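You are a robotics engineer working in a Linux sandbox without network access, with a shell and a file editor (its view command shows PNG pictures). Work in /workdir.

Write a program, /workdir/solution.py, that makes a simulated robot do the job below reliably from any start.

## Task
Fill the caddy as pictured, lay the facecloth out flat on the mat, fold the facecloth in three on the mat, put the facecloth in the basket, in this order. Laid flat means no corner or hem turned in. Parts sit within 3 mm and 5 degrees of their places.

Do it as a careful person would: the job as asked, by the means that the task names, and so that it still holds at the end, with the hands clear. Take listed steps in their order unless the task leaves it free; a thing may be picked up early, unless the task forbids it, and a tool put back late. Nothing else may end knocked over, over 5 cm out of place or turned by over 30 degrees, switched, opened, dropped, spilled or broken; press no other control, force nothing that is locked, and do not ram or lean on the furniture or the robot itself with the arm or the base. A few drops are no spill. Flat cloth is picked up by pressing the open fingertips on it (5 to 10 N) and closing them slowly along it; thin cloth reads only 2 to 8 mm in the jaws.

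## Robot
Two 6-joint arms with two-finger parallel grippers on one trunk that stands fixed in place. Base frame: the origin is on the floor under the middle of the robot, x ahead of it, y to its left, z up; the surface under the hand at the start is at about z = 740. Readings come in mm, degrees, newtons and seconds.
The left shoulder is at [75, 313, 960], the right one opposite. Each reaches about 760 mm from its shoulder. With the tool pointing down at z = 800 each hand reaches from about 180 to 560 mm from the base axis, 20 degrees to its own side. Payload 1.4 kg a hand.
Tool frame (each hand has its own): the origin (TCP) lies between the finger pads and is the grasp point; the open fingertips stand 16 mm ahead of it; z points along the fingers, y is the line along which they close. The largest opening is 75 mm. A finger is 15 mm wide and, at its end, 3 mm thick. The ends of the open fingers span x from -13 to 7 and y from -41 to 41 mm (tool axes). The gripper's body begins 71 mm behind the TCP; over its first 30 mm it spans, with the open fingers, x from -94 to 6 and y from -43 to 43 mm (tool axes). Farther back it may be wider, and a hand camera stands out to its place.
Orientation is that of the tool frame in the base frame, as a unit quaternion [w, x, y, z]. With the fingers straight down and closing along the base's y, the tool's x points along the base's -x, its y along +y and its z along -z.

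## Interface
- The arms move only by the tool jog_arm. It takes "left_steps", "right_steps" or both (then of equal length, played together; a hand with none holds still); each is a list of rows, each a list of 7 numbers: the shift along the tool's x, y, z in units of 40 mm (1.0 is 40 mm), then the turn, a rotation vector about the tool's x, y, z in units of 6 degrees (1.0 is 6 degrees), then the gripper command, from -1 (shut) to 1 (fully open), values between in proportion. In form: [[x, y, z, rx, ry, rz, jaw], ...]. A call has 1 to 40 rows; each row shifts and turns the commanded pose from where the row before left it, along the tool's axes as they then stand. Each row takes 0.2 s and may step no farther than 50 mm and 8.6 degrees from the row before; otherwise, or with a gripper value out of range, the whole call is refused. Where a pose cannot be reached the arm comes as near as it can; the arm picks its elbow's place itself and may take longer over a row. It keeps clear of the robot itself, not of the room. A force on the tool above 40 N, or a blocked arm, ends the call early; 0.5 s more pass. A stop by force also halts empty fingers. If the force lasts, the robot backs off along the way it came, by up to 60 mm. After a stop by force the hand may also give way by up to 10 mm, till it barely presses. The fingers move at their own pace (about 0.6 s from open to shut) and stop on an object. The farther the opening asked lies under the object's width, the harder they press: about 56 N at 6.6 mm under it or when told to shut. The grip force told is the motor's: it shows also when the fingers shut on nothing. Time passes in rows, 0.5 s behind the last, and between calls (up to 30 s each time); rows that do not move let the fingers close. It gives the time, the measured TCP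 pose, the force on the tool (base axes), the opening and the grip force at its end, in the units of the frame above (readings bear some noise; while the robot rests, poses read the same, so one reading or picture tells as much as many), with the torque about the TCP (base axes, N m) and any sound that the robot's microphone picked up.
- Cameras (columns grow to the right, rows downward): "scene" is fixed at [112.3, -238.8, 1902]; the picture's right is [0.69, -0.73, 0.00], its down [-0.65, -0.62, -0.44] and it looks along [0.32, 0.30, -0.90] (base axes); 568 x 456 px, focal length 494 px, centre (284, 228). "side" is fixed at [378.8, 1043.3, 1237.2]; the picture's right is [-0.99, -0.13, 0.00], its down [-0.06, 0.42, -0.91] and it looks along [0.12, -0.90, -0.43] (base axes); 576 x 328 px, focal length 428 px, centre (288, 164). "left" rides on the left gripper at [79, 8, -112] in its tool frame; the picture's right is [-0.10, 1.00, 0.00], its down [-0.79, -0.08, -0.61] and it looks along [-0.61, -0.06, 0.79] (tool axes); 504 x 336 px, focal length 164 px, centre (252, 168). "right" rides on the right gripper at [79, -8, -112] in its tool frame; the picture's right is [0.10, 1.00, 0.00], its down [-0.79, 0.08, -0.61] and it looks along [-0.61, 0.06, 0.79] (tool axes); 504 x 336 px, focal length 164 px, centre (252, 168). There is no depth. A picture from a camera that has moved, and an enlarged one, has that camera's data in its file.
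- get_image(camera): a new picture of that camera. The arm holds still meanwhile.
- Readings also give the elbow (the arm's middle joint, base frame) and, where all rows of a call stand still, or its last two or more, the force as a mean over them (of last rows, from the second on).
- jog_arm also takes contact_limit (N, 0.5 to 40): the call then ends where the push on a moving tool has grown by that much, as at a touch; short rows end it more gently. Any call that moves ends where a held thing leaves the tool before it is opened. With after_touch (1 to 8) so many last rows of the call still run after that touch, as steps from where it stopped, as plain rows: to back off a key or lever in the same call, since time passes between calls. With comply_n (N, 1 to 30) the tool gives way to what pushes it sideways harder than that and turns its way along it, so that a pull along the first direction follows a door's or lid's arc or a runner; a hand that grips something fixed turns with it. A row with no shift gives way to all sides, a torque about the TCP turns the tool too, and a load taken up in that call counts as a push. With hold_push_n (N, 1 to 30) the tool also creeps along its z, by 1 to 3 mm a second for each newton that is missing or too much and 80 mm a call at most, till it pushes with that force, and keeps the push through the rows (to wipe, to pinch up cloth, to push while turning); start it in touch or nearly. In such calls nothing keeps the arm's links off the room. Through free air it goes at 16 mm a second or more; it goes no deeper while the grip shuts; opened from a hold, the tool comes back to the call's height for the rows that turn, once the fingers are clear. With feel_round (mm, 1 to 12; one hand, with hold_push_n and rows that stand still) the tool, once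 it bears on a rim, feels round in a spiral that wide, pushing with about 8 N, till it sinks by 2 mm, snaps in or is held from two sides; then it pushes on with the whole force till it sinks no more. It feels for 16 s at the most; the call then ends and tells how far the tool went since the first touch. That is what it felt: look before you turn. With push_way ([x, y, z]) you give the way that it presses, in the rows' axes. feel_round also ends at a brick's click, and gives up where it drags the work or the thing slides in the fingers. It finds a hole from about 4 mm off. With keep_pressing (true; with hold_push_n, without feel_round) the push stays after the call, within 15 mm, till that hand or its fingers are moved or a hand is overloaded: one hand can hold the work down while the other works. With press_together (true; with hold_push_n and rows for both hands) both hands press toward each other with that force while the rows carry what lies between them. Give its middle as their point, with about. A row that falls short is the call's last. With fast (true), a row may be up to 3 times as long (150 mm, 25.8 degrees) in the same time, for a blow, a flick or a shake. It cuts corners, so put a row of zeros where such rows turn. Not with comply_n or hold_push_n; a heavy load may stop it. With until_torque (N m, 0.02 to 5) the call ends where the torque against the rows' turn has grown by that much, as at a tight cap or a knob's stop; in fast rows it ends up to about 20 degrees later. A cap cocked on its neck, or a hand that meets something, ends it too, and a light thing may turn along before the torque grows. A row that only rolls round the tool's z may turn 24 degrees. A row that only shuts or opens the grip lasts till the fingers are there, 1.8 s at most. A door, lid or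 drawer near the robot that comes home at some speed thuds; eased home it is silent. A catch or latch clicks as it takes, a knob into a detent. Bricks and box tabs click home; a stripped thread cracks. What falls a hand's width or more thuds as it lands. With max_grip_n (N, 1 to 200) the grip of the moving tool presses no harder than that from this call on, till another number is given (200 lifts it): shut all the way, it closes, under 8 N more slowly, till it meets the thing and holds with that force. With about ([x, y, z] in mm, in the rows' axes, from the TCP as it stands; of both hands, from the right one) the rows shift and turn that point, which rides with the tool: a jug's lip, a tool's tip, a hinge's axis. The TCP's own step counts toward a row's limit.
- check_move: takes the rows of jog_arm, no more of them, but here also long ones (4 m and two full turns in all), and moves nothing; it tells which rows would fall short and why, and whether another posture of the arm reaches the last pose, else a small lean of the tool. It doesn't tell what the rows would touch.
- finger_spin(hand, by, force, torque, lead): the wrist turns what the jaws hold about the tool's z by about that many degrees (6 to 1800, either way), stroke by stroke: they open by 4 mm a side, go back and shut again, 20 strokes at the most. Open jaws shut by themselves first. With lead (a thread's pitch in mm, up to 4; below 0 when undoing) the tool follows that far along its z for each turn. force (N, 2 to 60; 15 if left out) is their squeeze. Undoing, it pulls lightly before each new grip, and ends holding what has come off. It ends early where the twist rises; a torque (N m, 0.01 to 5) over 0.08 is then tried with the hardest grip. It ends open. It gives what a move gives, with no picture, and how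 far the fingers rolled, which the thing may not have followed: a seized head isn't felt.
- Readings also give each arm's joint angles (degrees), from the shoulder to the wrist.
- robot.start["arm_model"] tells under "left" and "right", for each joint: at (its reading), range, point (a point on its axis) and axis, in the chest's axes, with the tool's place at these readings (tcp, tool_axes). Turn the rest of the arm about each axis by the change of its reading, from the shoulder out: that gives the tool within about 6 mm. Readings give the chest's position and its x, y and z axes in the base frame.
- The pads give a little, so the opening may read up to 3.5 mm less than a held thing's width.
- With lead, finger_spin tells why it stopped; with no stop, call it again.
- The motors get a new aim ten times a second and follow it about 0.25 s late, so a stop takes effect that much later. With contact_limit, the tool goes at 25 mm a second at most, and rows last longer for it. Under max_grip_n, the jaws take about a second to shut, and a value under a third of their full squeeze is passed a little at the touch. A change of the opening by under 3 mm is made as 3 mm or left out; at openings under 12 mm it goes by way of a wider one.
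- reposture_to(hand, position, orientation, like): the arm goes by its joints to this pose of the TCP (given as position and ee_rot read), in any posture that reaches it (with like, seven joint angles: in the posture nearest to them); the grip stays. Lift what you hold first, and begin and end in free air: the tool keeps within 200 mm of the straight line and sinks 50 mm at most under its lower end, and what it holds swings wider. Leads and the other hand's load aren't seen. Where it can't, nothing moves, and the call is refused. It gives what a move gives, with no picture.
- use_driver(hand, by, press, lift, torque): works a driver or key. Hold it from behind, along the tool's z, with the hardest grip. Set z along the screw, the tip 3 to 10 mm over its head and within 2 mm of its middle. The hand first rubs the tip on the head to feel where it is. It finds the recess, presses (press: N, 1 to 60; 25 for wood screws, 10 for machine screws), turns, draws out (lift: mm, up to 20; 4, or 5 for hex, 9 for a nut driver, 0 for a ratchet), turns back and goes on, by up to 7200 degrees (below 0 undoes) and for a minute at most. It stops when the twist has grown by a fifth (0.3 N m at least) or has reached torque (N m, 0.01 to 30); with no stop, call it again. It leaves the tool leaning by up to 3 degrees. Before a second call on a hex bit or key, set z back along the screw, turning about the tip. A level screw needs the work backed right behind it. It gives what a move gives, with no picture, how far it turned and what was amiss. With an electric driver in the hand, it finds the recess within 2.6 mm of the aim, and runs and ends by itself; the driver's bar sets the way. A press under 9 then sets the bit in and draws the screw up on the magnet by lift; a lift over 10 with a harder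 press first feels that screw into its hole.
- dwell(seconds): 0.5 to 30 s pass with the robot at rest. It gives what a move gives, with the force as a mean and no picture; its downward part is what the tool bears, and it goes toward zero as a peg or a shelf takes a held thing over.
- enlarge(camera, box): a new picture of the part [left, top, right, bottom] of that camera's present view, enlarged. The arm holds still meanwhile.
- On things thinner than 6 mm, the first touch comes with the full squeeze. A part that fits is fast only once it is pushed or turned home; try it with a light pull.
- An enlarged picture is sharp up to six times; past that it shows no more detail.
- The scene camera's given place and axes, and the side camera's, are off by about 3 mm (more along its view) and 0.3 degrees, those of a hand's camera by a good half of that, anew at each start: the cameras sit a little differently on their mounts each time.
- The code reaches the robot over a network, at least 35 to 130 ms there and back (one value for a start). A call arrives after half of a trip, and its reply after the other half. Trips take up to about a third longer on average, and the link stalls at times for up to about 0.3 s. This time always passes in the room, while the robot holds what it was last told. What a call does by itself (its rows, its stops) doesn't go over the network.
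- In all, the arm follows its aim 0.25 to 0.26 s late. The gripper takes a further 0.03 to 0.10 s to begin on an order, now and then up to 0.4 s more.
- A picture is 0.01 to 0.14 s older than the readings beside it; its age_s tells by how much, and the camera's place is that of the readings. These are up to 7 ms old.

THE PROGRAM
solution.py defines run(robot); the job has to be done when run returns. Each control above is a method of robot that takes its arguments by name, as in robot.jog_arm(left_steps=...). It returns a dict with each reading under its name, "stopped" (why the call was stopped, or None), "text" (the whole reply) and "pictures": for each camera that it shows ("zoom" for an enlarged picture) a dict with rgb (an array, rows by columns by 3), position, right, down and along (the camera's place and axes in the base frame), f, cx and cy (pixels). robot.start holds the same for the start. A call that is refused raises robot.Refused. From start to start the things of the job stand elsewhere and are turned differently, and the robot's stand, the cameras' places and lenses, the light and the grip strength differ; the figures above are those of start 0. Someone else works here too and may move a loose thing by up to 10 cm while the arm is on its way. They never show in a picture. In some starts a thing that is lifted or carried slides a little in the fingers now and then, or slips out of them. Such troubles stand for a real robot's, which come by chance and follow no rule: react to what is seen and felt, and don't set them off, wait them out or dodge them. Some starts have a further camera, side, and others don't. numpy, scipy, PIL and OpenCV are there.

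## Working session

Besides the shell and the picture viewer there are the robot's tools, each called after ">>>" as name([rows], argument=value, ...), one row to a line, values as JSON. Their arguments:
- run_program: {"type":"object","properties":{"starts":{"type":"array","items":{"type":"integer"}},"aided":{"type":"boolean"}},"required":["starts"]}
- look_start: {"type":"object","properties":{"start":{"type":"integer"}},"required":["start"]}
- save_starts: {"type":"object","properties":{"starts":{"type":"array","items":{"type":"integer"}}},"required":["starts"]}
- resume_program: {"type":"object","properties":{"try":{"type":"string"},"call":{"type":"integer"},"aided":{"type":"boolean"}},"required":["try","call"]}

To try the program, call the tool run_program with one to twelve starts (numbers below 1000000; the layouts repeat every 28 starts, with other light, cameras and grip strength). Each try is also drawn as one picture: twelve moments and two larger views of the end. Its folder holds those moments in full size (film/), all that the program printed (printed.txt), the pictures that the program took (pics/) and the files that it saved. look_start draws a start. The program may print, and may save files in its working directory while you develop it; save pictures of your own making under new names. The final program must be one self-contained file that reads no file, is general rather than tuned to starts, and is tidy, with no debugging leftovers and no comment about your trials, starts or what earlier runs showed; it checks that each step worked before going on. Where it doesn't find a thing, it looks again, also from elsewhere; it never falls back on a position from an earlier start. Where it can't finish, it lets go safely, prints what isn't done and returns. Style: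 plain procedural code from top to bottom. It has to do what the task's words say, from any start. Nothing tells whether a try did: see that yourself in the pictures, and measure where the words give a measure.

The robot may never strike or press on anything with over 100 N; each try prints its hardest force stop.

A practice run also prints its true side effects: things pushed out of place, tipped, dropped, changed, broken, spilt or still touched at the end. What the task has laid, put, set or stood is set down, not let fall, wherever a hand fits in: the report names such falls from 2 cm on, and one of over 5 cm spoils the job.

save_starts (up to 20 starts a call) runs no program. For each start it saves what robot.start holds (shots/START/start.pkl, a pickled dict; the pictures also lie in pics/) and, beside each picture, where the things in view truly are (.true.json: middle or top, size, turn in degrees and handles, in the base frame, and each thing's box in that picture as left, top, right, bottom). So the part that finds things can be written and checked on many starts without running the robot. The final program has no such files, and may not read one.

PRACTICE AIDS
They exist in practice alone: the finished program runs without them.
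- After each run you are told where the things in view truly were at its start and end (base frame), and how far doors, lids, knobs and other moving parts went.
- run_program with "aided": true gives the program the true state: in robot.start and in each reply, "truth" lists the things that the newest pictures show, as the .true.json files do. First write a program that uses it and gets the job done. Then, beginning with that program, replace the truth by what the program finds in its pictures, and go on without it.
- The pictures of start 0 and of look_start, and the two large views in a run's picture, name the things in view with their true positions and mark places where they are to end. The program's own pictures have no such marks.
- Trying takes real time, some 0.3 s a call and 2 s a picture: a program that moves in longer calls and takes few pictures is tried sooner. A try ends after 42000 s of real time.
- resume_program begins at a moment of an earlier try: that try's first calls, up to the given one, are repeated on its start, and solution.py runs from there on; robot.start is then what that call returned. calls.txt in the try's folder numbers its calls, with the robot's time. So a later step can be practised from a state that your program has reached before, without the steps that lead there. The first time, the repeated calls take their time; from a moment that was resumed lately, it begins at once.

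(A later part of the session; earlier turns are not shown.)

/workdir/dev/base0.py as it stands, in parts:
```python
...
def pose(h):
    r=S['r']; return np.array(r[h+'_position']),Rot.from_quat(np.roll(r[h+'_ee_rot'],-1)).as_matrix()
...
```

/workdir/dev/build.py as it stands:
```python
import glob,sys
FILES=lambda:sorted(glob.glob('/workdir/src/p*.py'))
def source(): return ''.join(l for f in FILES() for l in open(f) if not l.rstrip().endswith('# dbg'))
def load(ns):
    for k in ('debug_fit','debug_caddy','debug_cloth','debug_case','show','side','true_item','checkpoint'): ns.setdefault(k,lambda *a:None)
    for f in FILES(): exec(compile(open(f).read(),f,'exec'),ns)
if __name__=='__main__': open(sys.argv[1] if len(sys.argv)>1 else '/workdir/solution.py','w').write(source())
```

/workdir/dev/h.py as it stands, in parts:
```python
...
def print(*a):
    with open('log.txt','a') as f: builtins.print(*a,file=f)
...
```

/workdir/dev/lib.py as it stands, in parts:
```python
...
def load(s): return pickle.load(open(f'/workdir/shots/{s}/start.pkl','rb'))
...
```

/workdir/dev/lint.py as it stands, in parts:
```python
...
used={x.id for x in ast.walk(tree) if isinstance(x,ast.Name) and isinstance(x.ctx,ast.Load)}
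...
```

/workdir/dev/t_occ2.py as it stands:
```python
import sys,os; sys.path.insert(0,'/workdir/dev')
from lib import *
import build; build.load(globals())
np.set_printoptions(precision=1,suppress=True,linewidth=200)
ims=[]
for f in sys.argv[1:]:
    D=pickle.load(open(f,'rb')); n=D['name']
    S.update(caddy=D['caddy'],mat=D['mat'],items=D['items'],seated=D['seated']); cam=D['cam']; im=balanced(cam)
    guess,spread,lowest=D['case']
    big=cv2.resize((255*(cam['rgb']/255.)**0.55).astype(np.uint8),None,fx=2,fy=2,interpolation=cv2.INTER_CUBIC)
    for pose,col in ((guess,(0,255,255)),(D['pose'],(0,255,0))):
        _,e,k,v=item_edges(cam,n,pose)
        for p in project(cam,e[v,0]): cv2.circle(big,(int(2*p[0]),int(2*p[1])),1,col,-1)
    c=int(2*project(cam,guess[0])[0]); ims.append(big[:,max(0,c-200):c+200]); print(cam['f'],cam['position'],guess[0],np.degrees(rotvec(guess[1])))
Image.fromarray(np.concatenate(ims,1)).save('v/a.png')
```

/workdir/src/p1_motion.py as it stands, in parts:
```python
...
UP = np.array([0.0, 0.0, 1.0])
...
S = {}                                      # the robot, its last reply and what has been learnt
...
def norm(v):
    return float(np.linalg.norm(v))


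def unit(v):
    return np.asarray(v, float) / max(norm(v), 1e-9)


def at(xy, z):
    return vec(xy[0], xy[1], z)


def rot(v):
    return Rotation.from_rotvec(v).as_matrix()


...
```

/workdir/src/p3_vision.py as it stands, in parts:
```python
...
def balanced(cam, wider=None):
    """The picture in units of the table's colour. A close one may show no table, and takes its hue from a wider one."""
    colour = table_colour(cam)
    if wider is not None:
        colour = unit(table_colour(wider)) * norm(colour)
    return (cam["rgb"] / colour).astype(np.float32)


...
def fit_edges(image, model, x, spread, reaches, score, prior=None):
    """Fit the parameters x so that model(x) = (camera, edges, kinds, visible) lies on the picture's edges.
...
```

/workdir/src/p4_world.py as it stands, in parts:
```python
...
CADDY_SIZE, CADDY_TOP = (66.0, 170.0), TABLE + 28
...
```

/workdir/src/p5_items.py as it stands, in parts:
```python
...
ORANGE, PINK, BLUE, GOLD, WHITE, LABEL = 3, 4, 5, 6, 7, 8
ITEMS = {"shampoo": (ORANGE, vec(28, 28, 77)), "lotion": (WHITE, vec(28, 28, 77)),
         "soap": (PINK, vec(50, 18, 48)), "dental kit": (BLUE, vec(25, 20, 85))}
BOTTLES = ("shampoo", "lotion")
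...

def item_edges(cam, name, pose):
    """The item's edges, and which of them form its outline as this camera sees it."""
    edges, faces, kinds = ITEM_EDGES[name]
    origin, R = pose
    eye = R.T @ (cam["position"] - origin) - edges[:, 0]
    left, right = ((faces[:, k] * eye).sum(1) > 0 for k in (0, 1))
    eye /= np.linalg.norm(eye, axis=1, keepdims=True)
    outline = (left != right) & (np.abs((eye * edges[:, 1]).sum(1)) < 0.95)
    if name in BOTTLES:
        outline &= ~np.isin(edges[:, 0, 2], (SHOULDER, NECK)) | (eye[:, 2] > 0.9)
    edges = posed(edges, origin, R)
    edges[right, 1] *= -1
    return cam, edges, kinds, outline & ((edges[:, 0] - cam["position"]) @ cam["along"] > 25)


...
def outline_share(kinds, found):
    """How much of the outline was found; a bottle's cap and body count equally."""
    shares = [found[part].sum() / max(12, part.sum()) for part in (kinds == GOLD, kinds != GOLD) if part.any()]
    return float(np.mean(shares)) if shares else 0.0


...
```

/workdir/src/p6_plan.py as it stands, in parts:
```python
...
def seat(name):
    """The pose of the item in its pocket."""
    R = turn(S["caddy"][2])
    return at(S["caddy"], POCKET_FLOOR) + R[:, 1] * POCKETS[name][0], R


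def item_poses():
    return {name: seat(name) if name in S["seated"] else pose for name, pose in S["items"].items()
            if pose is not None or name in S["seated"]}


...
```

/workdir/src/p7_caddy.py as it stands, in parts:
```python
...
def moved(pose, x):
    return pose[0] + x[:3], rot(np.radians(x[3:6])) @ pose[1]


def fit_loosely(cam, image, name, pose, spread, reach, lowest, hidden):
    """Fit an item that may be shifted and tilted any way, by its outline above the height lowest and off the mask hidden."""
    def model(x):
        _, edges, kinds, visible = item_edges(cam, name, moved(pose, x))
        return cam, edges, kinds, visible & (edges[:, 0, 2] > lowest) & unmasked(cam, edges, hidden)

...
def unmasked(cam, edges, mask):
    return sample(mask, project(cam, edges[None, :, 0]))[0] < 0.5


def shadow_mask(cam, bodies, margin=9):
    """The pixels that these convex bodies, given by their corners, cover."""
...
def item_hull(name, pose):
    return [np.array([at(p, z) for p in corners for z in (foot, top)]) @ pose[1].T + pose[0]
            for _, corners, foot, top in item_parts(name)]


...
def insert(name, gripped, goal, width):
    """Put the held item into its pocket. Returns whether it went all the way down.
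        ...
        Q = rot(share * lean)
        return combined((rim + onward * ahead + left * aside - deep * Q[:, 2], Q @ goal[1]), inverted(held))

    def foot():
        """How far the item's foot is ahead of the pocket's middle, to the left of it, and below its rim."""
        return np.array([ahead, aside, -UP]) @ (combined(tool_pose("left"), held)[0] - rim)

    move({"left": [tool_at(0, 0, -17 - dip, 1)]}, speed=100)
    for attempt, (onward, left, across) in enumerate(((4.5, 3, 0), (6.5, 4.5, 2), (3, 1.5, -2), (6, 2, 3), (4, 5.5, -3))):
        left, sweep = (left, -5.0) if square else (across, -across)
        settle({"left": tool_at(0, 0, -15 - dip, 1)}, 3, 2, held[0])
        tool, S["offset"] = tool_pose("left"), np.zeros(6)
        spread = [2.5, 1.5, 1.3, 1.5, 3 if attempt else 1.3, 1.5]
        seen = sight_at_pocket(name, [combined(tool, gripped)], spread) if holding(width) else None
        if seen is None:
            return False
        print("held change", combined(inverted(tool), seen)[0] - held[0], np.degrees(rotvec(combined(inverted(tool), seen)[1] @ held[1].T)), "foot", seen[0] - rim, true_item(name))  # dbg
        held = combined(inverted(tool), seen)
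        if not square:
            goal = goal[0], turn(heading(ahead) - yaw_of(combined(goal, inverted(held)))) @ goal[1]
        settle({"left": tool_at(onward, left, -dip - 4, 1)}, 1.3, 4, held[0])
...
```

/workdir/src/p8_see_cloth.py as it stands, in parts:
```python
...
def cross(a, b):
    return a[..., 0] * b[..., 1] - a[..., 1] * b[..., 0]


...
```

View /workdir/v/a.png

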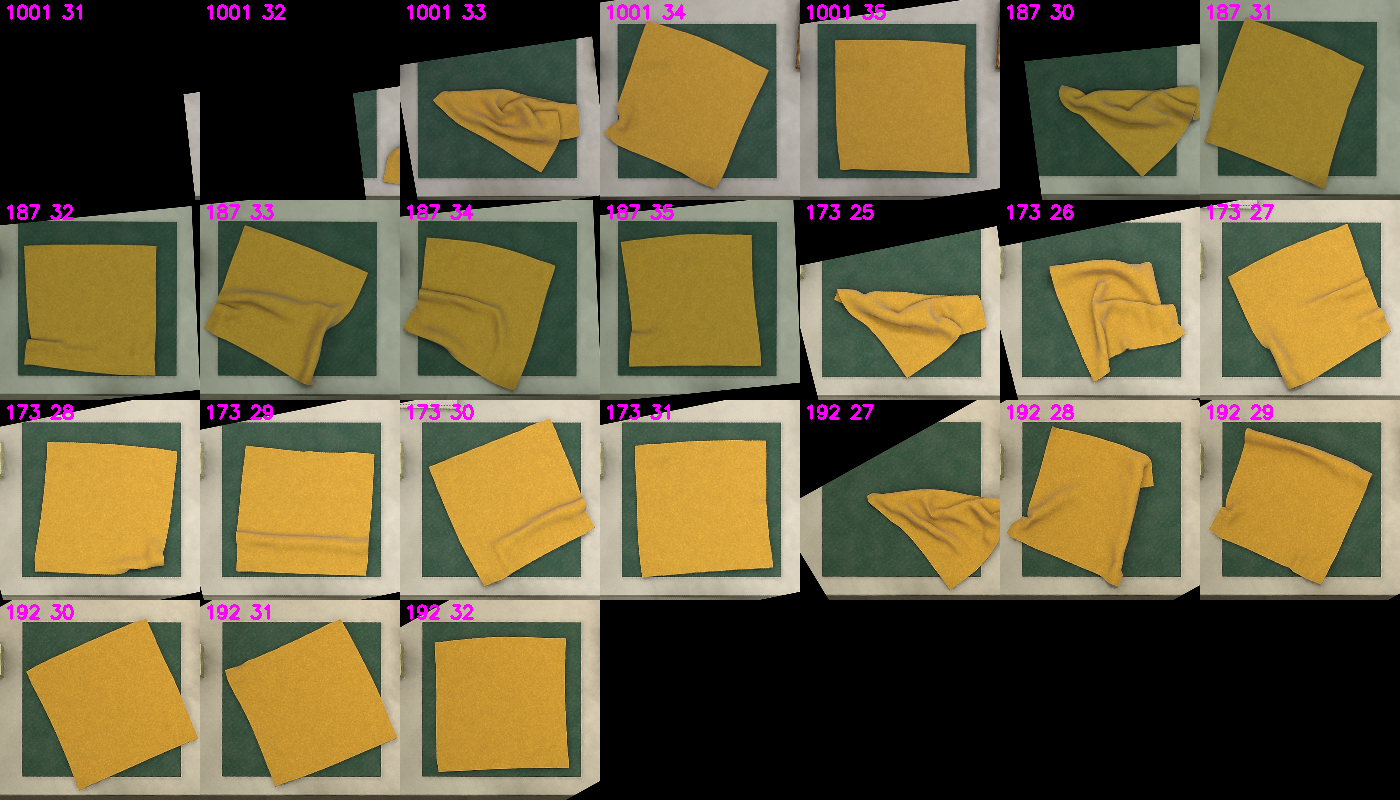

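```bash
cd /workdir && awk '$4=="get_image" && $2>200 {printf "%s@%s ",$1,$2}' runs/025_start1001/calls.txt; echo; grep -E "STOPPED|LOST" runs/026_start1001/log.txt | cut -c1-330; grep -nE "^PLAN|BLOCKED|held change|^swept|touch|slid|SET DOWN" runs/026_start245/log.txt | cut -c1-150 | sed -n 1,62p
```

```text
172@212.3 187@247.1 206@291.5 221@321.6 244@368.9 259@405.0 274@446.6 297@492.9 303@508.8 309@524.9 315@541.4 330@585.8 353@633.1 376@679.8 399@725.5 405@741.6 411@757.6 426@791.7 449@838.9 464@877.4 487@922.5 510@967.4 533@1013.5 
STOPPED 265.2 stopped in row 7 (right hand): the held thing left the tool; the commanded pose is now the measured one 18 {'right': (array([ 444.6, -211.1,  812.6]), array([10.6, 33.9, 99. , 35.9, 90. , 22.1]), [0.9, 0.2, -0.2], [[12.0, 35.0, 97.0, 35.0, 90.0, 21.0], [22.0, 42.0, 85.0, 34.0, 89.0, 11.0], [29.0, 53.0, 67.0, 37.0, 
LOST CLOTH stopped in row 7 (right hand): the held thing left the tool; the commanded pose is now the measured one [0.0]
9:PLAN shampoo True 30 32 [655.4 318.2 746. ] True 37.6
17:held change [ 0.2 -3.2  2.3] [-0.1 -0.1  0.2] foot [-4.5 -3.1  6.6] TRUE [-10.   -3.    6.5] tilt 6 yaw -99.0
18: touch [5.6 0.2 3.2]
19: slid [1.  0.3 4.8]
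20: slid [1.1 0.1 4.2]
24:swept shampoo [ -0.6  -1.9 -15.3] TRUE [ -1.    0.  -14.5] tilt 0 yaw -99.0 67.3
35:PLAN lotion True 0 32 [655.5 277.2 746. ] True 77.3
42:held change [-1.6 -0.4  2.4] [-0.   0.1 -0.2] foot [-3.7 -0.4  7.7] TRUE [-10.   -1.    7.5] tilt 6 yaw 28.0
43: touch [2.7 1.3 6.5]
44: slid [ 2.6 -0.2 10.7]
48:swept lotion [ 7.2 -0.1 -2.6] TRUE [ 5.  -1.  -0.5] tilt 2 yaw 28.0 103.5
49:BLOCKED [ 7.1 -0.2  2.6]
53:held change [ 0.1 -1.1 -0.1] [-0.  -0.3  0.3] foot [-6.4 -0.7  7.5] TRUE [-13.   -1.    7.5] tilt 6 yaw 28.0
54: touch [7.7 1.7 2.8]
55: slid [ 1.6 -1.5  5.4]
59:swept lotion [ -0.3   0.5 -15. ] TRUE [ -2.   -1.  -13.5] tilt 1 yaw 27.0 113.8
68:PLAN dental kit False -16 5 [455.8  75.7 744. ] True 124.0
71:SET DOWN
76:PLAN soap True 0 32 [655.6 237.2 746. ] True 150.6
83:held change [ 1.2 -0.1  1.8] [-0.4  0.1  0. ] foot [-4.8 -0.9 10. ] TRUE [-8. -5. 10.] tilt 8 yaw 90.0
84: touch [4.9 3.  3.1]
85: slid [ 2.8 -0.3  2.7]
86: slid [ 0.6 -0.5  3.8]
90:swept soap [  0.2   1.5 -15.2] TRUE [ -1.  -1. -13.] tilt 0 yaw 90.0 176.6
98:PLAN dental kit True 0 32 [655.7 196.2 746. ] True 187.2
105:held change [-2.2 -0.3  9.3] [ 0.2 -2.8  0.9] foot [2.2 0.4 4.2] TRUE [-12.   -6.    9.5] tilt 10 yaw -89.0
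106: touch [5.5 3.4 2.6]
107: slid [0.5 0.1 4.9]
111:swept dental kit [ 4.  -0.7 -8.1] TRUE [-3.  -2.   0.5] tilt 2 yaw -89.0 214.9
112:BLOCKED [ 4.  -0.7  8.1]
116:held change [ 1.5  0.4 -5. ] [-0.8  3.9 -1.1] foot [-9.6 -1.1 13.3] TRUE [-17.   -7.   16.5] tilt 7 yaw -88.0
117: touch [5.9 3.8 5.2]
118: slid [5.3 0.6 8.4]
122:swept dental kit [ 5.2 -3.4 -5.7] TRUE [-1.  -5.   0.5] tilt 2 yaw -90.0 226.9
123:BLOCKED [ 5.1 -3.4  5.7]
127:held change [0.1 0.1 0.4] [0.  0.3 0.3] foot [-4.9 -0.9  9.7] TRUE [-16.   -7.   13.5] tilt 10 yaw -90.0
128: touch [5.  1.8 0.5]
129: slid [ 0.8 -2.1  0.9]
130: slid [-4.  -6.3  1.4]
134:swept dental kit [ 2.9 -3.4 -6. ] TRUE [-4.  -6.   0.5] tilt 1 yaw -90.0 240.2
135:BLOCKED [ 2.9 -3.4  6. ]
139:held change [-1.2 -0.2  2.4] [ 0.4 -4.  -0.1] foot [-2.4 -2.   8. ] TRUE [-16.   -7.   12.5] tilt 9 yaw -90.0
140: touch [5.4 3.4 2.9]
141: slid [ 3.2 -1.2  3.7]
142: slid [-2.4 -5.4  3.7]
146:swept dental kit [ 4.3 -2.7 -7.6] TRUE [-1.  -5.   0.5] tilt 3 yaw -90.0 253.2
147:BLOCKED [ 4.2 -2.8  7.6]
151:held change [ 2.9  0.4 -2.6] [-0.5  3.2 -0.4] foot [-10.   -1.4   8.9] TRUE [-17.   -7.   13.5] tilt 7 yaw -89.0
152: touch [3.5 5.4 4.1]
153: slid [1.8 1.4 2.4]
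154: slid [-4.5 -5.1  3. ]
158:swept dental kit [ 4.1 -3.2 -6.6] TRUE [-1.  -6.  -0.5] tilt 0 yaw -91.0 266.3
159:BLOCKED [ 4.1 -3.2  6.6]
160:SET DOWN
164:PLAN dental kit True 0 32 [655.7 196.2 746. ] True 284.6
171:held change [-2.  -0.5  9.3] [ 0.7 -3.   1.5] foot [ 4.1 -1.4  8.5] TRUE [-11.   -7.   14.5] tilt 10 yaw -89.0
172: touch [3.8 2.8 3.9]
173: slid [ 0.5 -1.   5. ]
174: slid [-2.2 -4.1  4.9]
178:swept dental kit [ 3.6 -1.6 -9.1] TRUE [-4.  -4.   0.5] tilt 3 yaw -89.0 311.7
181:BLOCKED [15.6 -4.5  7.3]
185:held change [ 5.  -1.2 -8.6] [-0.7  4.  -1.5] foot [-11.3  -3.   20.3] TRUE [-17.   -9.   24.5] tilt 7 yaw -88.0
```

```bash
cd /workdir && sed -n 98,106p runs/026_start245/log.txt | cut -c1-160; grep -B3 "held change" runs/026_start245/log.txt | grep -E "fits|^held [0-9]|caddy fit" | cut -c1-100 | sed -n 13,24p; ls runs/026_start245 | grep -E "held.pkl|sight.pkl" | tr '\n' ' '; python3 dev/t_occ2.py runs/026_start245/s2[6-8]_held.pkl
```

```text
PLAN dental kit True 0 32 [655.7 196.2 746. ] True 187.2
sight 27 dental kit (array([458.7,  75.5, 742.2]), array([0. , 0. , 0.2])) 1.0
gripped left 199.5 P [452.   77.  802.8] lag [0.14, 0.5, 0.2, -0.15, 0.37, 0.19] F [-0.8, 0.85, 1.19] w 19.1 19.0 
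carry 45 None 19.1 TRUE [ 0.  -2.  23.5] tilt 1 yaw -89.0
  fits [0.72, 0.7, 0.85]
held 28 dental kit (array([657.6, 195.8, 775.3]), array([ 7.5, -9.5, -0.5])) 0.85
caddy fit [0.34, 0.84, -3.13, 0.06, 0.13, -0.1] 42 49
held change [-2.2 -0.3  9.3] [ 0.2 -2.8  0.9] foot [2.2 0.4 4.2] TRUE [-12.   -6.    9.5] tilt 10 yaw -89.0
 touch [5.5 3.4 2.6]
  fits [0.72, 0.7, 0.85]
held 28 dental kit (array([657.6, 195.8, 775.3]), array([ 7.5, -9.5, -0.5])) 0.85
caddy fit [0.34, 0.84, -3.13, 0.06, 0.13, -0.1] 42 49
  fits [0.71, 0.7, 0.76]
held 29 dental kit (array([646.1, 194.2, 784. ]), array([ 6.6, -2.7,  1.8])) 0.71
caddy fit [-0.01, 0.93, -2.71, 0.07, 0.1, -0.0] 41 50
  fits [0.73, 0.76, 0.73]
held 30 dental kit (array([650.4, 194.5, 780.9]), array([ 7.2, -6.3, -0.3])) 0.73
caddy fit [0.34, 0.84, -3.15, 0.04, 0.13, 0.02] 41 48
  fits [0.66, 0.83, 0.81]
held 31 dental kit (array([653.4, 193.4, 778.7]), array([  6.3, -10.5,  -0.4])) 0.83
caddy fit [-0.13, 0.84, -2.62, 0.02, 0.1, 0.04] 38 47
s06_sight.pkl s08_held.pkl s09_held.pkl s14_sight.pkl s15_held.pkl s16_held.pkl s17_held.pkl s20_sight.pkl s23_sight.pkl s24_held.pkl s25_held.pkl s27_sight.pkl s28_held.pkl s29_held.pkl s30_held.pkl s31_held.pkl s32_held.pkl s34_sight.pkl s35_held.pkl s36_held.pkl s37_held.pkl s38_held.pkl s39_held.pkl 301.6 [506.3 187.4 877. ] [650.4 196.  778. ] [ 7.2 -6.6  0.5]
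```

View /workdir/v/a.png

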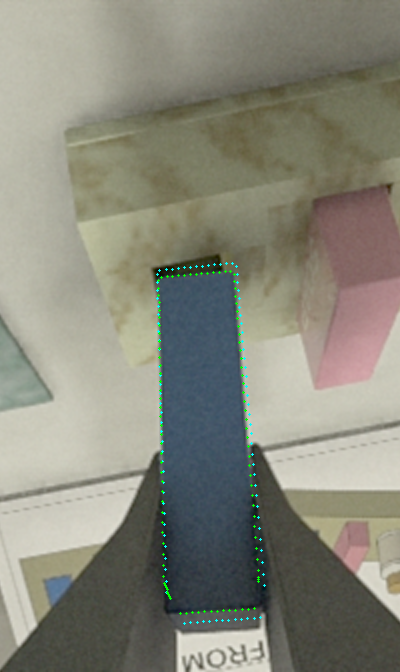

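```bash
cd /workdir && python3 - <<'E'
def sub(p,a,b):
    s=open(p).read(); assert a in s,(p,a); open(p,'w').write(s.replace(a,b))
sub('src/p5_items.py','''def item_edges(cam, name, pose):
    """The item's edges, and which of them form its outline as this camera sees it."""
''','''def item_edges(cam, name, pose, whole_top=False):
    """The item's edges, and which of them form its outline as this camera sees it.

    A top face that shines loses its colour; with whole_top its near rim counts as well.
    """
''')
sub('src/p5_items.py','''    outline = (left != right) & (np.abs((eye * edges[:, 1]).sum(1)) < 0.95)
''','''    near_rim = whole_top & left & right & (edges[:, 0, 2] == ITEMS[name][1][2])
    outline = ((left != right) | near_rim) & (np.abs((eye * edges[:, 1]).sum(1)) < 0.95)
''')
sub('src/p7_caddy.py','item_edges(cam, name, moved(pose, x))','item_edges(cam, name, moved(pose, x), whole_top=True)')
E
cat > dev/t_held.py <<'E'
import sys,os,re; sys.path.insert(0,'/workdir/dev')
from lib import *
import build; build.load(globals())
from multiprocessing import Pool
np.set_printoptions(precision=1,suppress=True,linewidth=200)
cases=[]
for d in sorted(glob.glob('/workdir/runs/02[0346789]_*')+glob.glob('/workdir/runs/03*')):
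    if not os.path.exists(d+'/log.txt'): continue
    first=True
    for l in open(d+'/log.txt'):
        if l.startswith('PLAN'): first=True
        m=re.match(r'held (\d+) ',l)
        if m: k=int(m.group(1))
        m=re.search(r'foot \[(.*?)\] TRUE \[(.*?)\] tilt (\d+)',l)
        if m:
            if int(m.group(3))<20: cases.append((f'{d}/s{k:02d}_held.pkl',np.fromstring(m.group(1),sep=' '),np.fromstring(m.group(2),sep=' '),first))
            first=False
_ie=item_edges
def variant(top,spread,slacks):
    def f(cam,im,n,guess,front,first):
        global item_edges
        item_edges=lambda c,n,p,whole_top=False:_ie(c,n,p,top)
        sp=np.array(spread,float); sp[4]=sp[4] if first else 3
        fits=[(*fit_loosely(cam,im,n,guess,sp*s,4*s,-np.inf,front),d) for s,d in slacks]
        return max(fits,key=lambda f:f[1]-f[2])[:2]
    return f
A=((1,0),(2,0.05),(4,0.12)); B=((1,0),(2,0.1),(4,0.2))
V={'old':variant(False,[2.5,1.5,1.3,1.5,1.3,1.5],A),'rim':variant(True,[2.5,1.5,1.3,1.5,1.3,1.5],A),'oldB':variant(False,[2.5,1.5,1.3,1.5,1.3,1.5],B),'rimB':variant(True,[2.5,1.5,1.3,1.5,1.3,1.5],B),
   'rim1':variant(True,[2.5,1.5,1.3,1.5,1.3,1.5],A[:1])}
def one(c):
    f,foot,true,first=c
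    D=pickle.load(open(f,'rb')); n=D['name']
    S.update(caddy=D['caddy'],mat=D['mat'],items=D['items'],seated=D['seated']); cam=D['cam']; im=balanced(cam)
    guess=D['case'][0]; pivot=at(seat(n)[0],CADDY_TOP)
    others=[hull for other,p in item_poses().items() if other!=n for hull in item_hull(other,p)]
    front=shadow_mask(cam,[hull for hull in others if (pivot-hull.mean(0))[:2]@unit((pivot-cam['position'])[:2])>25])
    t=true+ITEMS[n][1][2]/2*(UP-guess[1][:,2]); out={}
    for k,v in V.items():
        p,sh=v(cam,im,n,guess,front,first); out[k]=np.r_[foot+p[0]-D['pose'][0]-t,sh]
    return f[14:-9],n,first,out
with Pool(8) as P: R=P.map(one,cases)
pickle.dump(R,open('/tmp/held.pkl','wb'))
for n in ITEMS:
    for k in V:
        E=np.array([r[3][k] for r in R if r[1]==n]); e=np.linalg.norm(E[:,:2],axis=1)
        print(n,k,len(E),'mean',E[:,:3].mean(0),'sd',E[:,:3].std(0),'>3:',(e>3).sum(),'>5:',(e>5).sum(),'share min',np.round(E[:,3].min(),2))
E
OMP_NUM_THREADS=1 python3 dev/t_held.py
```

```text
shampoo old 38 mean [ 1.9  0.4 -0.1] sd [1.8 0.4 2.8] >3: 5 >5: 2 share min 0.43
shampoo rim 38 mean [1.6 0.3 0.3] sd [2.3 0.3 3. ] >3: 5 >5: 3 share min 0.46
shampoo oldB 38 mean [1.8 0.3 0.2] sd [1.5 0.4 3.2] >3: 4 >5: 1 share min 0.43
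shampoo rimB 38 mean [1.8 0.3 0.3] sd [1.8 0.3 3.4] >3: 5 >5: 3 share min 0.39
shampoo rim1 38 mean [1.8 0.3 0.2] sd [1.8 0.3 3.4] >3: 5 >5: 3 share min 0.39
lotion old 38 mean [ 1.9  0.2 -0.6] sd [1.3 0.4 1.2] >3: 2 >5: 2 share min 0.56
lotion rim 38 mean [ 1.7  0.2 -0.5] sd [0.7 0.4 1.2] >3: 1 >5: 0 share min 0.47
lotion oldB 38 mean [ 1.9  0.2 -0.6] sd [1.3 0.4 1.2] >3: 2 >5: 2 share min 0.56
lotion rimB 38 mean [ 1.7  0.2 -0.5] sd [0.7 0.4 1.2] >3: 1 >5: 0 share min 0.47
lotion rim1 38 mean [ 1.6  0.2 -0.6] sd [0.8 0.4 1.2] >3: 1 >5: 0 share min 0.29
soap old 31 mean [ 1.4  0.6 -0.9] sd [0.8 0.4 0.7] >3: 2 >5: 0 share min 0.6
soap rim 31 mean [ 1.3  0.6 -0.8] sd [0.7 0.4 0.6] >3: 1 >5: 0 share min 0.51
soap oldB 31 mean [ 1.5  0.7 -0.9] sd [0.8 0.4 0.6] >3: 3 >5: 0 share min 0.58
soap rimB 31 mean [ 1.4  0.6 -0.9] sd [0.7 0.4 0.7] >3: 2 >5: 0 share min 0.51
soap rim1 31 mean [ 1.4  0.6 -0.8] sd [0.8 0.4 0.9] >3: 2 >5: 0 share min 0.51
dental kit old 63 mean [ 3.1  0.6 -3.4] sd [2.3 0.5 1.8] >3: 28 >5: 11 share min 0.43
dental kit rim 63 mean [ 1.9  0.5 -2.7] sd [1.8 0.5 2.1] >3: 13 >5: 5 share min 0.47
dental kit oldB 63 mean [ 2.9  0.6 -3.3] sd [2.2 0.4 1.9] >3: 27 >5: 10 share min 0.43
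dental kit rimB 63 mean [ 2.2  0.6 -2.9] sd [1.9 0.5 2. ] >3: 17 >5: 7 share min 0.46
dental kit rim1 63 mean [ 2.4  0.6 -2.8] sd [2.  0.5 2.1] >3: 22 >5: 9 share min 0.43
```

```bash
cd /workdir && python3 - <<'E'
s=open('dev/t_held.py').read()
a=s.index("V={'old'"); b=s.index('def one(c)')
s=s[:a]+'''def ray_variant(depth,slacks,tilt=1.3):
    def f(cam,im,n,guess,front,first):
        r=unit(guess[0]+20*UP-cam['position']); u=unit(np.cross(r,UP)); Ax=np.array([r,u,np.cross(r,u)]).T
        def fit(s):
            def mv(x): return moved(guess,np.r_[Ax@x[:3],x[3:]])
            def model(x):
                _,e,k,v=_ie(cam,n,mv(x),True); return cam,e,k,v&unmasked(cam,e,front)
            scale=cam['f']/norm(guess[0]-cam['position'])
            x,k,found,_=fit_edges(im,model,np.zeros(6),np.array([depth,1.5,2,1.5,tilt if first else 3,1.5])*s,np.geomspace(max(3,4*s*scale),2.5,5),item_score)
            return mv(x),outline_share(k[k!=GOLD],found[k!=GOLD])
        return max([(*fit(s),d) for s,d in slacks],key=lambda f:f[1]-f[2])[:2]
    return f
V={'prior':lambda cam,im,n,guess,front,first:(guess,1),'rim':variant(True,[2.5,1.5,1.3,1.5,1.3,1.5],A),'ray.3':ray_variant(0.3,A),'ray.3t':ray_variant(0.3,A,0.5)}
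'''+s[b:]
s=s[:s.index('for n in ITEMS:\n    for k in V')]+'''for n in ITEMS:
  for first in (True,False):
    for k in V:
        E=np.array([r[3][k] for r in R if r[1]==n and r[2]==first]).reshape(-1,4); e=np.linalg.norm(E[:,:2]-[1.5,0.4],axis=1)
        if len(E)>2: print(n,first,k,len(E),'mean',E[:,:3].mean(0),'sd',E[:,:3].std(0),'>2:',(e>2).sum(),'>4:',(e>4).sum(),'share min',np.round(E[:,3].min(),2))
for r in R:
    if abs(r[3]['rim'][0]-1.5)>3 or abs(r[3]['rim'][2])>6: print(r[0],r[1],r[2],*r[3].values())
'''
open('dev/t_held.py','w').write(s)
E
OMP_NUM_THREADS=1 python3 dev/t_held.py
```

```text
shampoo True prior 36 mean [ 0.8  0.2 -1.3] sd [1.6 0.9 2.7] >2: 12 >4: 1 share min 1.0
shampoo True rim 36 mean [ 1.9  0.3 -0.3] sd [1.5 0.3 2.1] >2: 3 >4: 3 share min 0.46
shampoo True ray.3 36 mean [1.6 0.3 0. ] sd [1.4 0.3 2.3] >2: 5 >4: 1 share min 0.45
shampoo True ray.3t 36 mean [ 1.7  0.3 -0. ] sd [1.4 0.3 2.3] >2: 4 >4: 1 share min 0.45
lotion True prior 36 mean [ 0.2  0.3 -1.3] sd [1.1 0.9 1.6] >2: 10 >4: 0 share min 1.0
lotion True rim 36 mean [ 1.7  0.2 -0.5] sd [0.7 0.4 1.2] >2: 1 >4: 0 share min 0.47
lotion True ray.3 36 mean [1.3 0.2 0. ] sd [0.8 0.4 1.4] >2: 1 >4: 0 share min 0.47
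lotion True ray.3t 36 mean [ 1.3  0.2 -0.1] sd [0.8 0.4 1.3] >2: 1 >4: 0 share min 0.47
soap True prior 29 mean [ 1.   0.6 -1.8] sd [1.1 0.8 1.8] >2: 5 >4: 0 share min 1.0
soap True rim 29 mean [ 1.3  0.6 -0.8] sd [0.7 0.4 0.6] >2: 0 >4: 0 share min 0.51
soap True ray.3 29 mean [ 1.6  0.6 -0.9] sd [1.  0.4 1.1] >2: 3 >4: 0 share min 0.46
soap True ray.3t 29 mean [ 1.6  0.5 -0.9] sd [1.  0.4 1.1] >2: 2 >4: 0 share min 0.46
dental kit True prior 36 mean [ 1.2  0.5 -2.3] sd [1.3 0.8 1.2] >2: 4 >4: 1 share min 1.0
dental kit True rim 36 mean [ 1.5  0.6 -1.7] sd [1.3 0.5 1.2] >2: 5 >4: 0 share min 0.54
dental kit True ray.3 36 mean [ 1.6  0.7 -1.6] sd [1.2 0.5 0.8] >2: 3 >4: 0 share min 0.46
dental kit True ray.3t 36 mean [ 1.8  0.6 -1.4] sd [1.2 0.6 0.9] >2: 3 >4: 0 share min 0.46
dental kit False prior 27 mean [ 3.3  0.6 -3.9] sd [1.8 0.6 2.2] >2: 13 >4: 3 share min 1.0
dental kit False rim 27 mean [ 2.4  0.5 -4.1] sd [2.1 0.4 2.2] >2: 11 >4: 2 share min 0.47
dental kit False ray.3 27 mean [ 3.   0.5 -4.2] sd [1.6 0.4 2.8] >2: 14 >4: 0 share min 0.47
dental kit False ray.3t 27 mean [ 3.   0.5 -4.2] sd [1.6 0.4 2.8] >2: 14 >4: 0 share min 0.47
020_start143/s06 shampoo True [-3.7  0.1 12.8  1. ] [-3.4  0.1 11.4  0.5] [-4.1  0.1 12.3  0.5] [-4.1  0.1 12.4  0.4]
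020_start143/s07 shampoo False [-1.2  1.2 11.2  1. ] [-1.9  0.2 11.2  0.5] [-1.1  0.2 11.5  0.5] [-1.1  0.2 11.5  0.5]
020_start143/s08 shampoo False [-1.2 -0.6 10.1  1. ] [-8.9 -0.2  7.8  0.6] [-1.2 -0.4 10.1  0.4] [-1.2 -0.4 10.1  0.4]
023_start152/s78 dental kit False [ 4.3  1.1 -5.2  1. ] [ 4.6  0.7 -5.8  0.5] [ 4.3  0.6 -5.5  0.6] [ 4.3  0.6 -5.5  0.6]
023_start152/s80 dental kit False [ 5.3  0.2 -6.2  1. ] [ 5.2  0.2 -6.5  0.6] [ 5.1  0.2 -6.4  0.6] [ 5.1  0.2 -6.4  0.6]
023_start152/s81 dental kit False [ 4.7  0.3 -6.9  1. ] [ 4.  -0.2 -7.3  0.6] [ 4.1 -0.2 -7.5  0.6] [ 4.1 -0.2 -7.5  0.6]
023_start153/s51 dental kit False [ 4.4  0.5 -5.1  1. ] [ 5.5  0.6 -5.7  0.5] [ 4.7  0.6 -4.9  0.5] [ 4.7  0.6 -4.9  0.5]
023_start153/s52 dental kit False [ 5.7  1.  -5.7  1. ] [ 5.7  0.8 -6.1  0.6] [ 5.   0.9 -6.2  0.6] [ 5.   0.9 -6.2  0.6]
023_start153/s53 dental kit False [ 6.6 -0.2 -6.6  1. ] [ 4.1  0.  -9.8  0.7] [ 4.1  0.1 -9.8  0.7] [ 4.1  0.1 -9.8  0.7]
023_start153/s54 dental kit False [  5.3   1.4 -10.7   1. ] [-4.2  0.7 -7.1  0.8] [  2.9   1.7 -13.4   0.5] [  2.9   1.7 -13.4   0.5]
026_start173/s07 shampoo True [ 4.2  0.3 -2.2  1. ] [ 6.9  0.5 -3.2  0.7] [ 4.4  0.2 -1.8  0.7] [ 4.3  0.2 -1.8  0.7]
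026_start197/s08 shampoo True [ 1.8 -0.  -3.7  1. ] [ 5.6 -0.  -2.4  0.7] [ 3.5  0.  -0.4  0.7] [ 3.2  0.  -0.2  0.7]
026_start197/s24 dental kit True [ 5.  -0.7  0.   1. ] [ 5.3  0.  -0.1  0.7] [ 5.   0.  -0.1  0.7] [ 4.9  0.1 -0.2  0.7]
026_start245/s32 dental kit False [ 2.3  0.9 -2.9  1. ] [ 4.8  0.8 -5.   0.7] [ 2.2  0.5 -2.5  0.7] [ 2.2  0.5 -2.5  0.7]
026_start245/s35 dental kit True [ 1.9  1.5 -4.9  1. ] [ 5.1  1.3 -6.6  0.6] [ 4.3  0.6 -1.2  0.7] [ 4.3  0.7 -1.1  0.7]
```

```bash
cd /workdir && python3 - <<'E'
import glob,collections
C=collections.Counter()
for f in glob.glob('runs/02[0346]_*/log.txt'):
    k=0;n=None;pend=False
    for l in open(f):
        if l.startswith('PLAN'):
            if pend: C[n,k,'ok']+=1
            k=0;pend=False
        if l.startswith('swept'):
            n=l.split('[')[0][6:].strip(); k+=1; pend=True
        if l.startswith('BLOCKED'): C[n,k,'blocked']+=1; pend=False
        if l.startswith('seated') and pend: C[n,k,'ok']+=1; pend=False
for n in ('shampoo','lotion','soap','dental kit'): print(n,[(C[n,k,'ok'],C[n,k,'blocked']) for k in range(1,6)])
E
sed -n '/^def moved/,/^def unmasked/p' src/p7_caddy.py; grep -n "moved(" src/*.py
```

```text
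shampoo [(35, 1), (0, 1), (1, 0), (0, 0), (0, 0)]
lotion [(34, 2), (2, 0), (0, 0), (0, 0), (0, 0)]
soap [(34, 2), (2, 0), (0, 0), (0, 0), (0, 0)]
dental kit [(22, 16), (12, 4), (0, 4), (1, 3), (0, 3)]
def moved(pose, x):
    return pose[0] + x[:3], rot(np.radians(x[3:6])) @ pose[1]


def fit_loosely(cam, image, name, pose, spread, reach, lowest, hidden):
    """Fit an item that may be shifted and tilted any way, by its outline above the height lowest and off the mask hidden."""
    def model(x):
        _, edges, kinds, visible = item_edges(cam, name, moved(pose, x), whole_top=True)
        return cam, edges, kinds, visible & (edges[:, 0, 2] > lowest) & unmasked(cam, edges, hidden)

    scale = cam["f"] / norm(pose[0] - cam["position"])
    x, kinds, found, _ = fit_edges(image, model, np.zeros(6), spread, np.geomspace(max(3, reach * scale), 2.5, 5), item_score)
    return moved(pose, x), outline_share(kinds[kinds != GOLD], found[kinds != GOLD])


def unmasked(cam, edges, mask):
src/p7_caddy.py:48:def moved(pose, x):
src/p7_caddy.py:55:        _, edges, kinds, visible = item_edges(cam, name, moved(pose, x), whole_top=True)
src/p7_caddy.py:60:    return moved(pose, x), outline_share(kinds[kinds != GOLD], found[kinds != GOLD])
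```

```bash
cd /workdir && python3 - <<'E'
import glob,re,numpy as np
np.set_printoptions(precision=1,suppress=True,linewidth=200)
rows=[]
for f in sorted(glob.glob('runs/02[346]_*/log.txt')):
    L=open(f).read().split('\n'); 
    for i,l in enumerate(L):
        if l.startswith('PLAN dental kit True'):
            j=next((k for k in range(i+1,len(L)) if L[k].startswith(('held change','PLAN'))),None)
            if j is None or L[j].startswith('PLAN'): continue
            m=re.search(r'foot \[(.*?)\] TRUE \[(.*?)\] tilt (\d+)',L[j]); foot,true=[np.fromstring(m.group(k),sep=' ') for k in (1,2)]
            e=next(k for k in range(j,len(L)) if L[k].startswith('swept'))
            ok=not any(x.startswith('BLOCKED') for x in L[e:e+4])
            steps=' '.join(x.strip()[0]+'('+','.join(f'{v:.0f}' for v in np.fromstring(x[x.index('[')+1:-1],sep=' '))+')' for x in L[j+1:e] if x.startswith(' '))
            t=re.search(r'TRUE \[(.*?)\]',L[e]).group(1)
            rows.append((ok,round(foot[0]-true[0]-5.3,1),f[5:-8],np.round(foot-true-[5.3,5.2,0.7]),steps,np.fromstring(t,sep=' ')))
for r in sorted(rows,key=lambda r:r[:2]): print(int(r[0]),*r[2:])
E
```

```text
0 023_start153 [ 0.  0. -1.] t(1,2,-0) s(0,-1,-2) s(-3,-4,-2) r(-2,-2,-0) r(-2,-2,2) r(-2,-2,2) [-2.  -5.   0.5]
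0 023_start154 [ 1.  1. -2.] t(3,-0,1) s(1,-4,-1) s(-6,-11,-0) r(-5,-8,1) r(-5,-8,3) r(-5,-8,4) [-5.  -9.   0.5]
0 023_start157 [ 2.  0. -3.] t(5,0,1) s(4,-3,0) s(-1,-6,-0) r(-3,-2,2) r(-3,-3,3) r(-3,-3,5) [-4.  -4.   0.5]
0 023_start150 [ 2.  1. -3.] t(0,2,1) s(0,-2,0) s(-1,-3,0) r(-0,-0,1) r(-0,-1,3) r(-1,-1,5) [-3.  -3.   0.5]
0 023_start152 [ 2.  1. -5.] t(1,2,1) s(0,-1,1) s(-6,-6,1) r(-4,-2,2) r(-4,-3,4) r(-5,-3,5) [-7.  -5.   0.5]
0 023_start153 [ 4.  1. -3.] t(3,1,3) s(2,-2,1) s(-1,-5,2) r(0,-2,3) r(-0,-2,4) r(-0,-2,5) [-2.  -5.   0.5]
0 024_start161 [ 6.  1. -5.] t(7,1,1) s(2,-3,0) s(-4,-6,1) r(1,-4,2) r(3,-4,4) r(4,-4,6) [-4.  -6.   0.5]
0 026_start187 [ 6.  1. -5.] t(4,3,4) s(3,-1,2) s(-4,-6,3) r(2,-4,4) r(2,-4,6) r(4,-3,7) [-2.  -5.   0.5]
0 026_start192 [ 7.  1. -5.] t(4,4,5) s(4,0,3) s(-2,-5,3) r(1,-3,5) r(2,-4,6) r(4,-2,8) [-1.  -5.   0.5]
0 026_start245 [ 9.  1. -6.] t(6,3,3) s(0,0,5) r(1,1,6) r(2,-0,8) r(4,-1,8) [-3.  -2.   0.5]
0 026_start245 [10.  0. -7.] t(4,3,4) s(0,-1,5) s(-2,-4,5) r(-0,-2,6) r(1,-2,9) r(4,-2,9) [-4.  -4.   0.5]
1 026_start189 [-2.  2. -0.] t(5,2,1) s(2,-3,0) s(-2,-4,2) r(0,0,8) r(-1,-0,12) r(-2,-1,14) [  0.   -1.  -12.5]
1 024_start158 [ 0.  0. -0.] t(6,2,1) s(3,-2,1) s(-0,-3,1) r(0,0,8) r(-1,-0,11) r(-2,0,13) [  0.    0.  -11.5]
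1 024_start159 [ 1.  0. -1.] t(6,4,1) s(4,-1,-0) s(-0,-4,1) r(1,-1,8) r(1,-0,12) r(1,-0,13) [ -1.    0.  -11.5]
1 024_start160 [ 1.  0. -2.] t(6,3,1) s(1,-2,3) s(0,-4,2) r(1,-0,7) r(1,-1,11) r(-0,0,12) [-3.   1.  -9.5]
1 024_start179 [ 1.  1. -2.] t(4,3,4) s(1,-2,5) s(1,-2,4) r(1,2,8) r(0,0,12) r(0,-0,14) [ -1.   -1.  -10.5]
1 024_start163 [ 2.  0. -1.] t(6,2,2) s(1,-3,5) r(1,-1,6) r(0,-1,11) r(-1,0,12) [-2.   0.  -9.5]
1 023_start156 [ 2.  1. -2.] t(6,1,2) s(1,-3,4) r(1,0,8) r(1,-0,13) r(1,1,14) [ 0.   0.  -9.5]
1 023_start155 [ 2. -0. -3.] t(2,3,4) r(2,-1,9) r(2,0,12) r(1,-0,13) [-3.  -1.  -9.5]
1 026_start1001 [ 2. -0. -1.] t(6,2,1) s(2,-2,3) s(1,-2,3) r(2,0,6) r(1,-0,11) r(0,-0,14) [ -1.   -1.  -11.5]
1 024_start162 [ 2.  0. -2.] t(5,2,2) s(1,-1,4) r(2,1,8) r(1,1,11) r(0,1,12) [-2.  -1.  -8.5]
1 023_start152 [ 3.  0. -4.] t(4,4,-0) s(1,-1,3) s(1,-2,3) r(3,1,6) r(2,2,10) r(1,1,12) [-1.  -1.  -8.5]
1 024_start182 [ 3.  1. -3.] t(6,3,2) s(2,-1,7) r(2,-0,8) r(2,2,11) r(1,1,12) [-2.  -1.  -8.5]
1 026_start217 [ 3.  0. -3.] t(5,4,1) s(2,-0,6) r(2,-1,7) r(2,1,9) r(1,1,12) [-2.  -1.  -7.5]
1 026_start173 [ 4.  1. -4.] t(5,5,4) s(4,0,8) r(4,1,9) r(3,1,11) r(2,1,14) [-2.   1.  -9.5]
1 026_start197 [ 5.  0. -4.] t(7,2,-2) s(3,-1,1) r(2,-4,3) r(3,-0,6) r(3,0,10) [-2.   0.  -5.5]
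```

```bash
cd /workdir && python3 - <<'E'
def sub(p,a,b):
    s=open(p).read(); assert a in s,(p,a); open(p,'w').write(s.replace(a,b))
p='src/p7_caddy.py'; s=open(p).read()
old=s[s.index('def moved('):s.index('def unmasked')]
sub(p,old,'''def fit_loosely(cam, image, name, pose, spread, reach, lowest, hidden):
    """Fit an item that may be shifted (away from the camera, sideways, upward) and tilted any way.

    Only its outline above the height lowest and off the mask hidden is used.
    """
    away = unit(pose[0] + 20 * UP - cam["position"])
    sideways = unit(np.cross(away, UP))

    def moved(x):
        return pose[0] + x[:3] @ np.array([away, sideways, np.cross(sideways, away)]), rot(np.radians(x[3:])) @ pose[1]

    def model(x):
        _, edges, kinds, visible = item_edges(cam, name, moved(x), whole_top=True)
        return cam, edges, kinds, visible & (edges[:, 0, 2] > lowest) & unmasked(cam, edges, hidden)

    scale = cam["f"] / norm(pose[0] - cam["position"])
    x, kinds, found, _ = fit_edges(image, model, np.zeros(6), spread, np.geomspace(max(3, reach * scale), 2.5, 5), item_score)
    return moved(x), outline_share(kinds[kinds != GOLD], found[kinds != GOLD])


''')
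sub(p,'enumerate(((4.5, 3, 0), (6.5, 4.5, 2), (3, 1.5, -2), (6, 2, 3), (4, 5.5, -3)))','enumerate(((5.5, 3.5, 0), (7.5, 5, 2), (8.5, 4, -2)))')
sub(p,'spread = [2.5, 1.5, 1.3, 1.5, 3 if attempt else 1.3, 1.5]','spread = [0.4, 1.5, 2, 1.5, 3 if attempt else 1.3, 1.5]')
E
cat > dev/t_seat2.py <<'E'
# replay pocket_state fits on saved pictures
import sys,os,re; sys.path.insert(0,'/workdir/dev')
from lib import *
import build; build.load(globals())
from multiprocessing import Pool
np.set_printoptions(precision=1,suppress=True,linewidth=200)
def one(f):
    D=pickle.load(open(f,'rb')); n=D['name']
    if D.get('case') is None or D['case'][2]<0: return None
    S.update(caddy=D['caddy'],mat=D['mat'],items=D['items'],seated=D['seated']); cam=D['cam']; im=balanced(cam)
    foot,R=seat(n); pivot=at(foot,CADDY_TOP)
    guesses=[(foot,R)]+[(foot+12*UP-w*7*R[:,0],R@rot([0,w*0.44,0])) for w in (-1,1) if n not in BOTTLES]
    others=[hull for other,p in item_poses().items() if other!=n for hull in item_hull(other,p)]
    front=shadow_mask(cam,[hull for hull in others if (pivot-hull.mean(0))[:2]@unit((pivot-cam['position'])[:2])>25])
    fits=[(*fit_loosely(cam,im,n,g,np.array([1.5,1.5,2,2,2,2])*s,4*s,CADDY_TOP+2,front),d) for g in guesses for s,d in ((1,0),(2,0.05),(4,0.12))]
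    p,sh,_=max(fits,key=lambda f:f[1]-f[2])
    return f[5:-9],n,round(sh,2),p[0]-D['pose'][0],p[0]-foot,round(np.degrees(np.arccos(p[1][2,2])))
with Pool(8) as P: R=[r for r in P.map(one,sorted(glob.glob('runs/02[02346]_*/s*_held.pkl'))) if r]
for n in ITEMS:
    r=[x for x in R if x[1]==n]; print(n,len(r),np.round(np.percentile([x[2] for x in r],[0,10,50]),2).tolist())
for x in R:
    if norm(x[3])>2.5 or x[5]>4 or x[2]<0.5: print(*x)
E
OMP_NUM_THREADS=1 python3 dev/t_seat2.py; python3 dev/lint.py
```

```text
shampoo 36 [0.42, 0.5, 0.76]
lotion 36 [0.54, 0.62, 0.74]
soap 39 [0.56, 0.79, 0.86]
dental kit 36 [0.73, 0.81, 0.87]
020_start141/s07 shampoo 0.46 [-1.9 -1.4  0.8] [ 0.6  0.  -0.2] 0
020_start143/s21 soap 0.82 [-7.7 -0.1  4.4] [-7.8 -0.6  4. ] 15
020_start145/s07 shampoo 0.46 [-0.3 -0.5 -0.2] [-0.4 -0.6 -0.4] 0
020_start148/s18 soap 0.64 [-11.6  -0.5   8.9] [-11.   -1.5   8.5] 25
022_start120/s03 soap 0.85 [-0.1 -0.   0.2] [-7.5 -0.2 11.3] 28
023_start151/s30 soap 0.7 [-11.9   0.   16.1] [-12.3   0.9  14.7] 38
023_start157/s34 soap 0.73 [ 0.1 -0.3  1. ] [ 6.9 -0.4 12.6] 27
023_start157/s37 soap 0.83 [ 0.1 -0.  -0.1] [ 7.2 -0.3 12.5] 26
023_start157/s47 soap 0.56 [ 5.5  0.2 10.1] [ 5.9  0.3 10.6] 26
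026_start173/s08 shampoo 0.42 [-0.1  0.1 -0.2] [ 0.5  0.5 -0.1] 1
unused globals ['run']
1992 lines; longest 129
```

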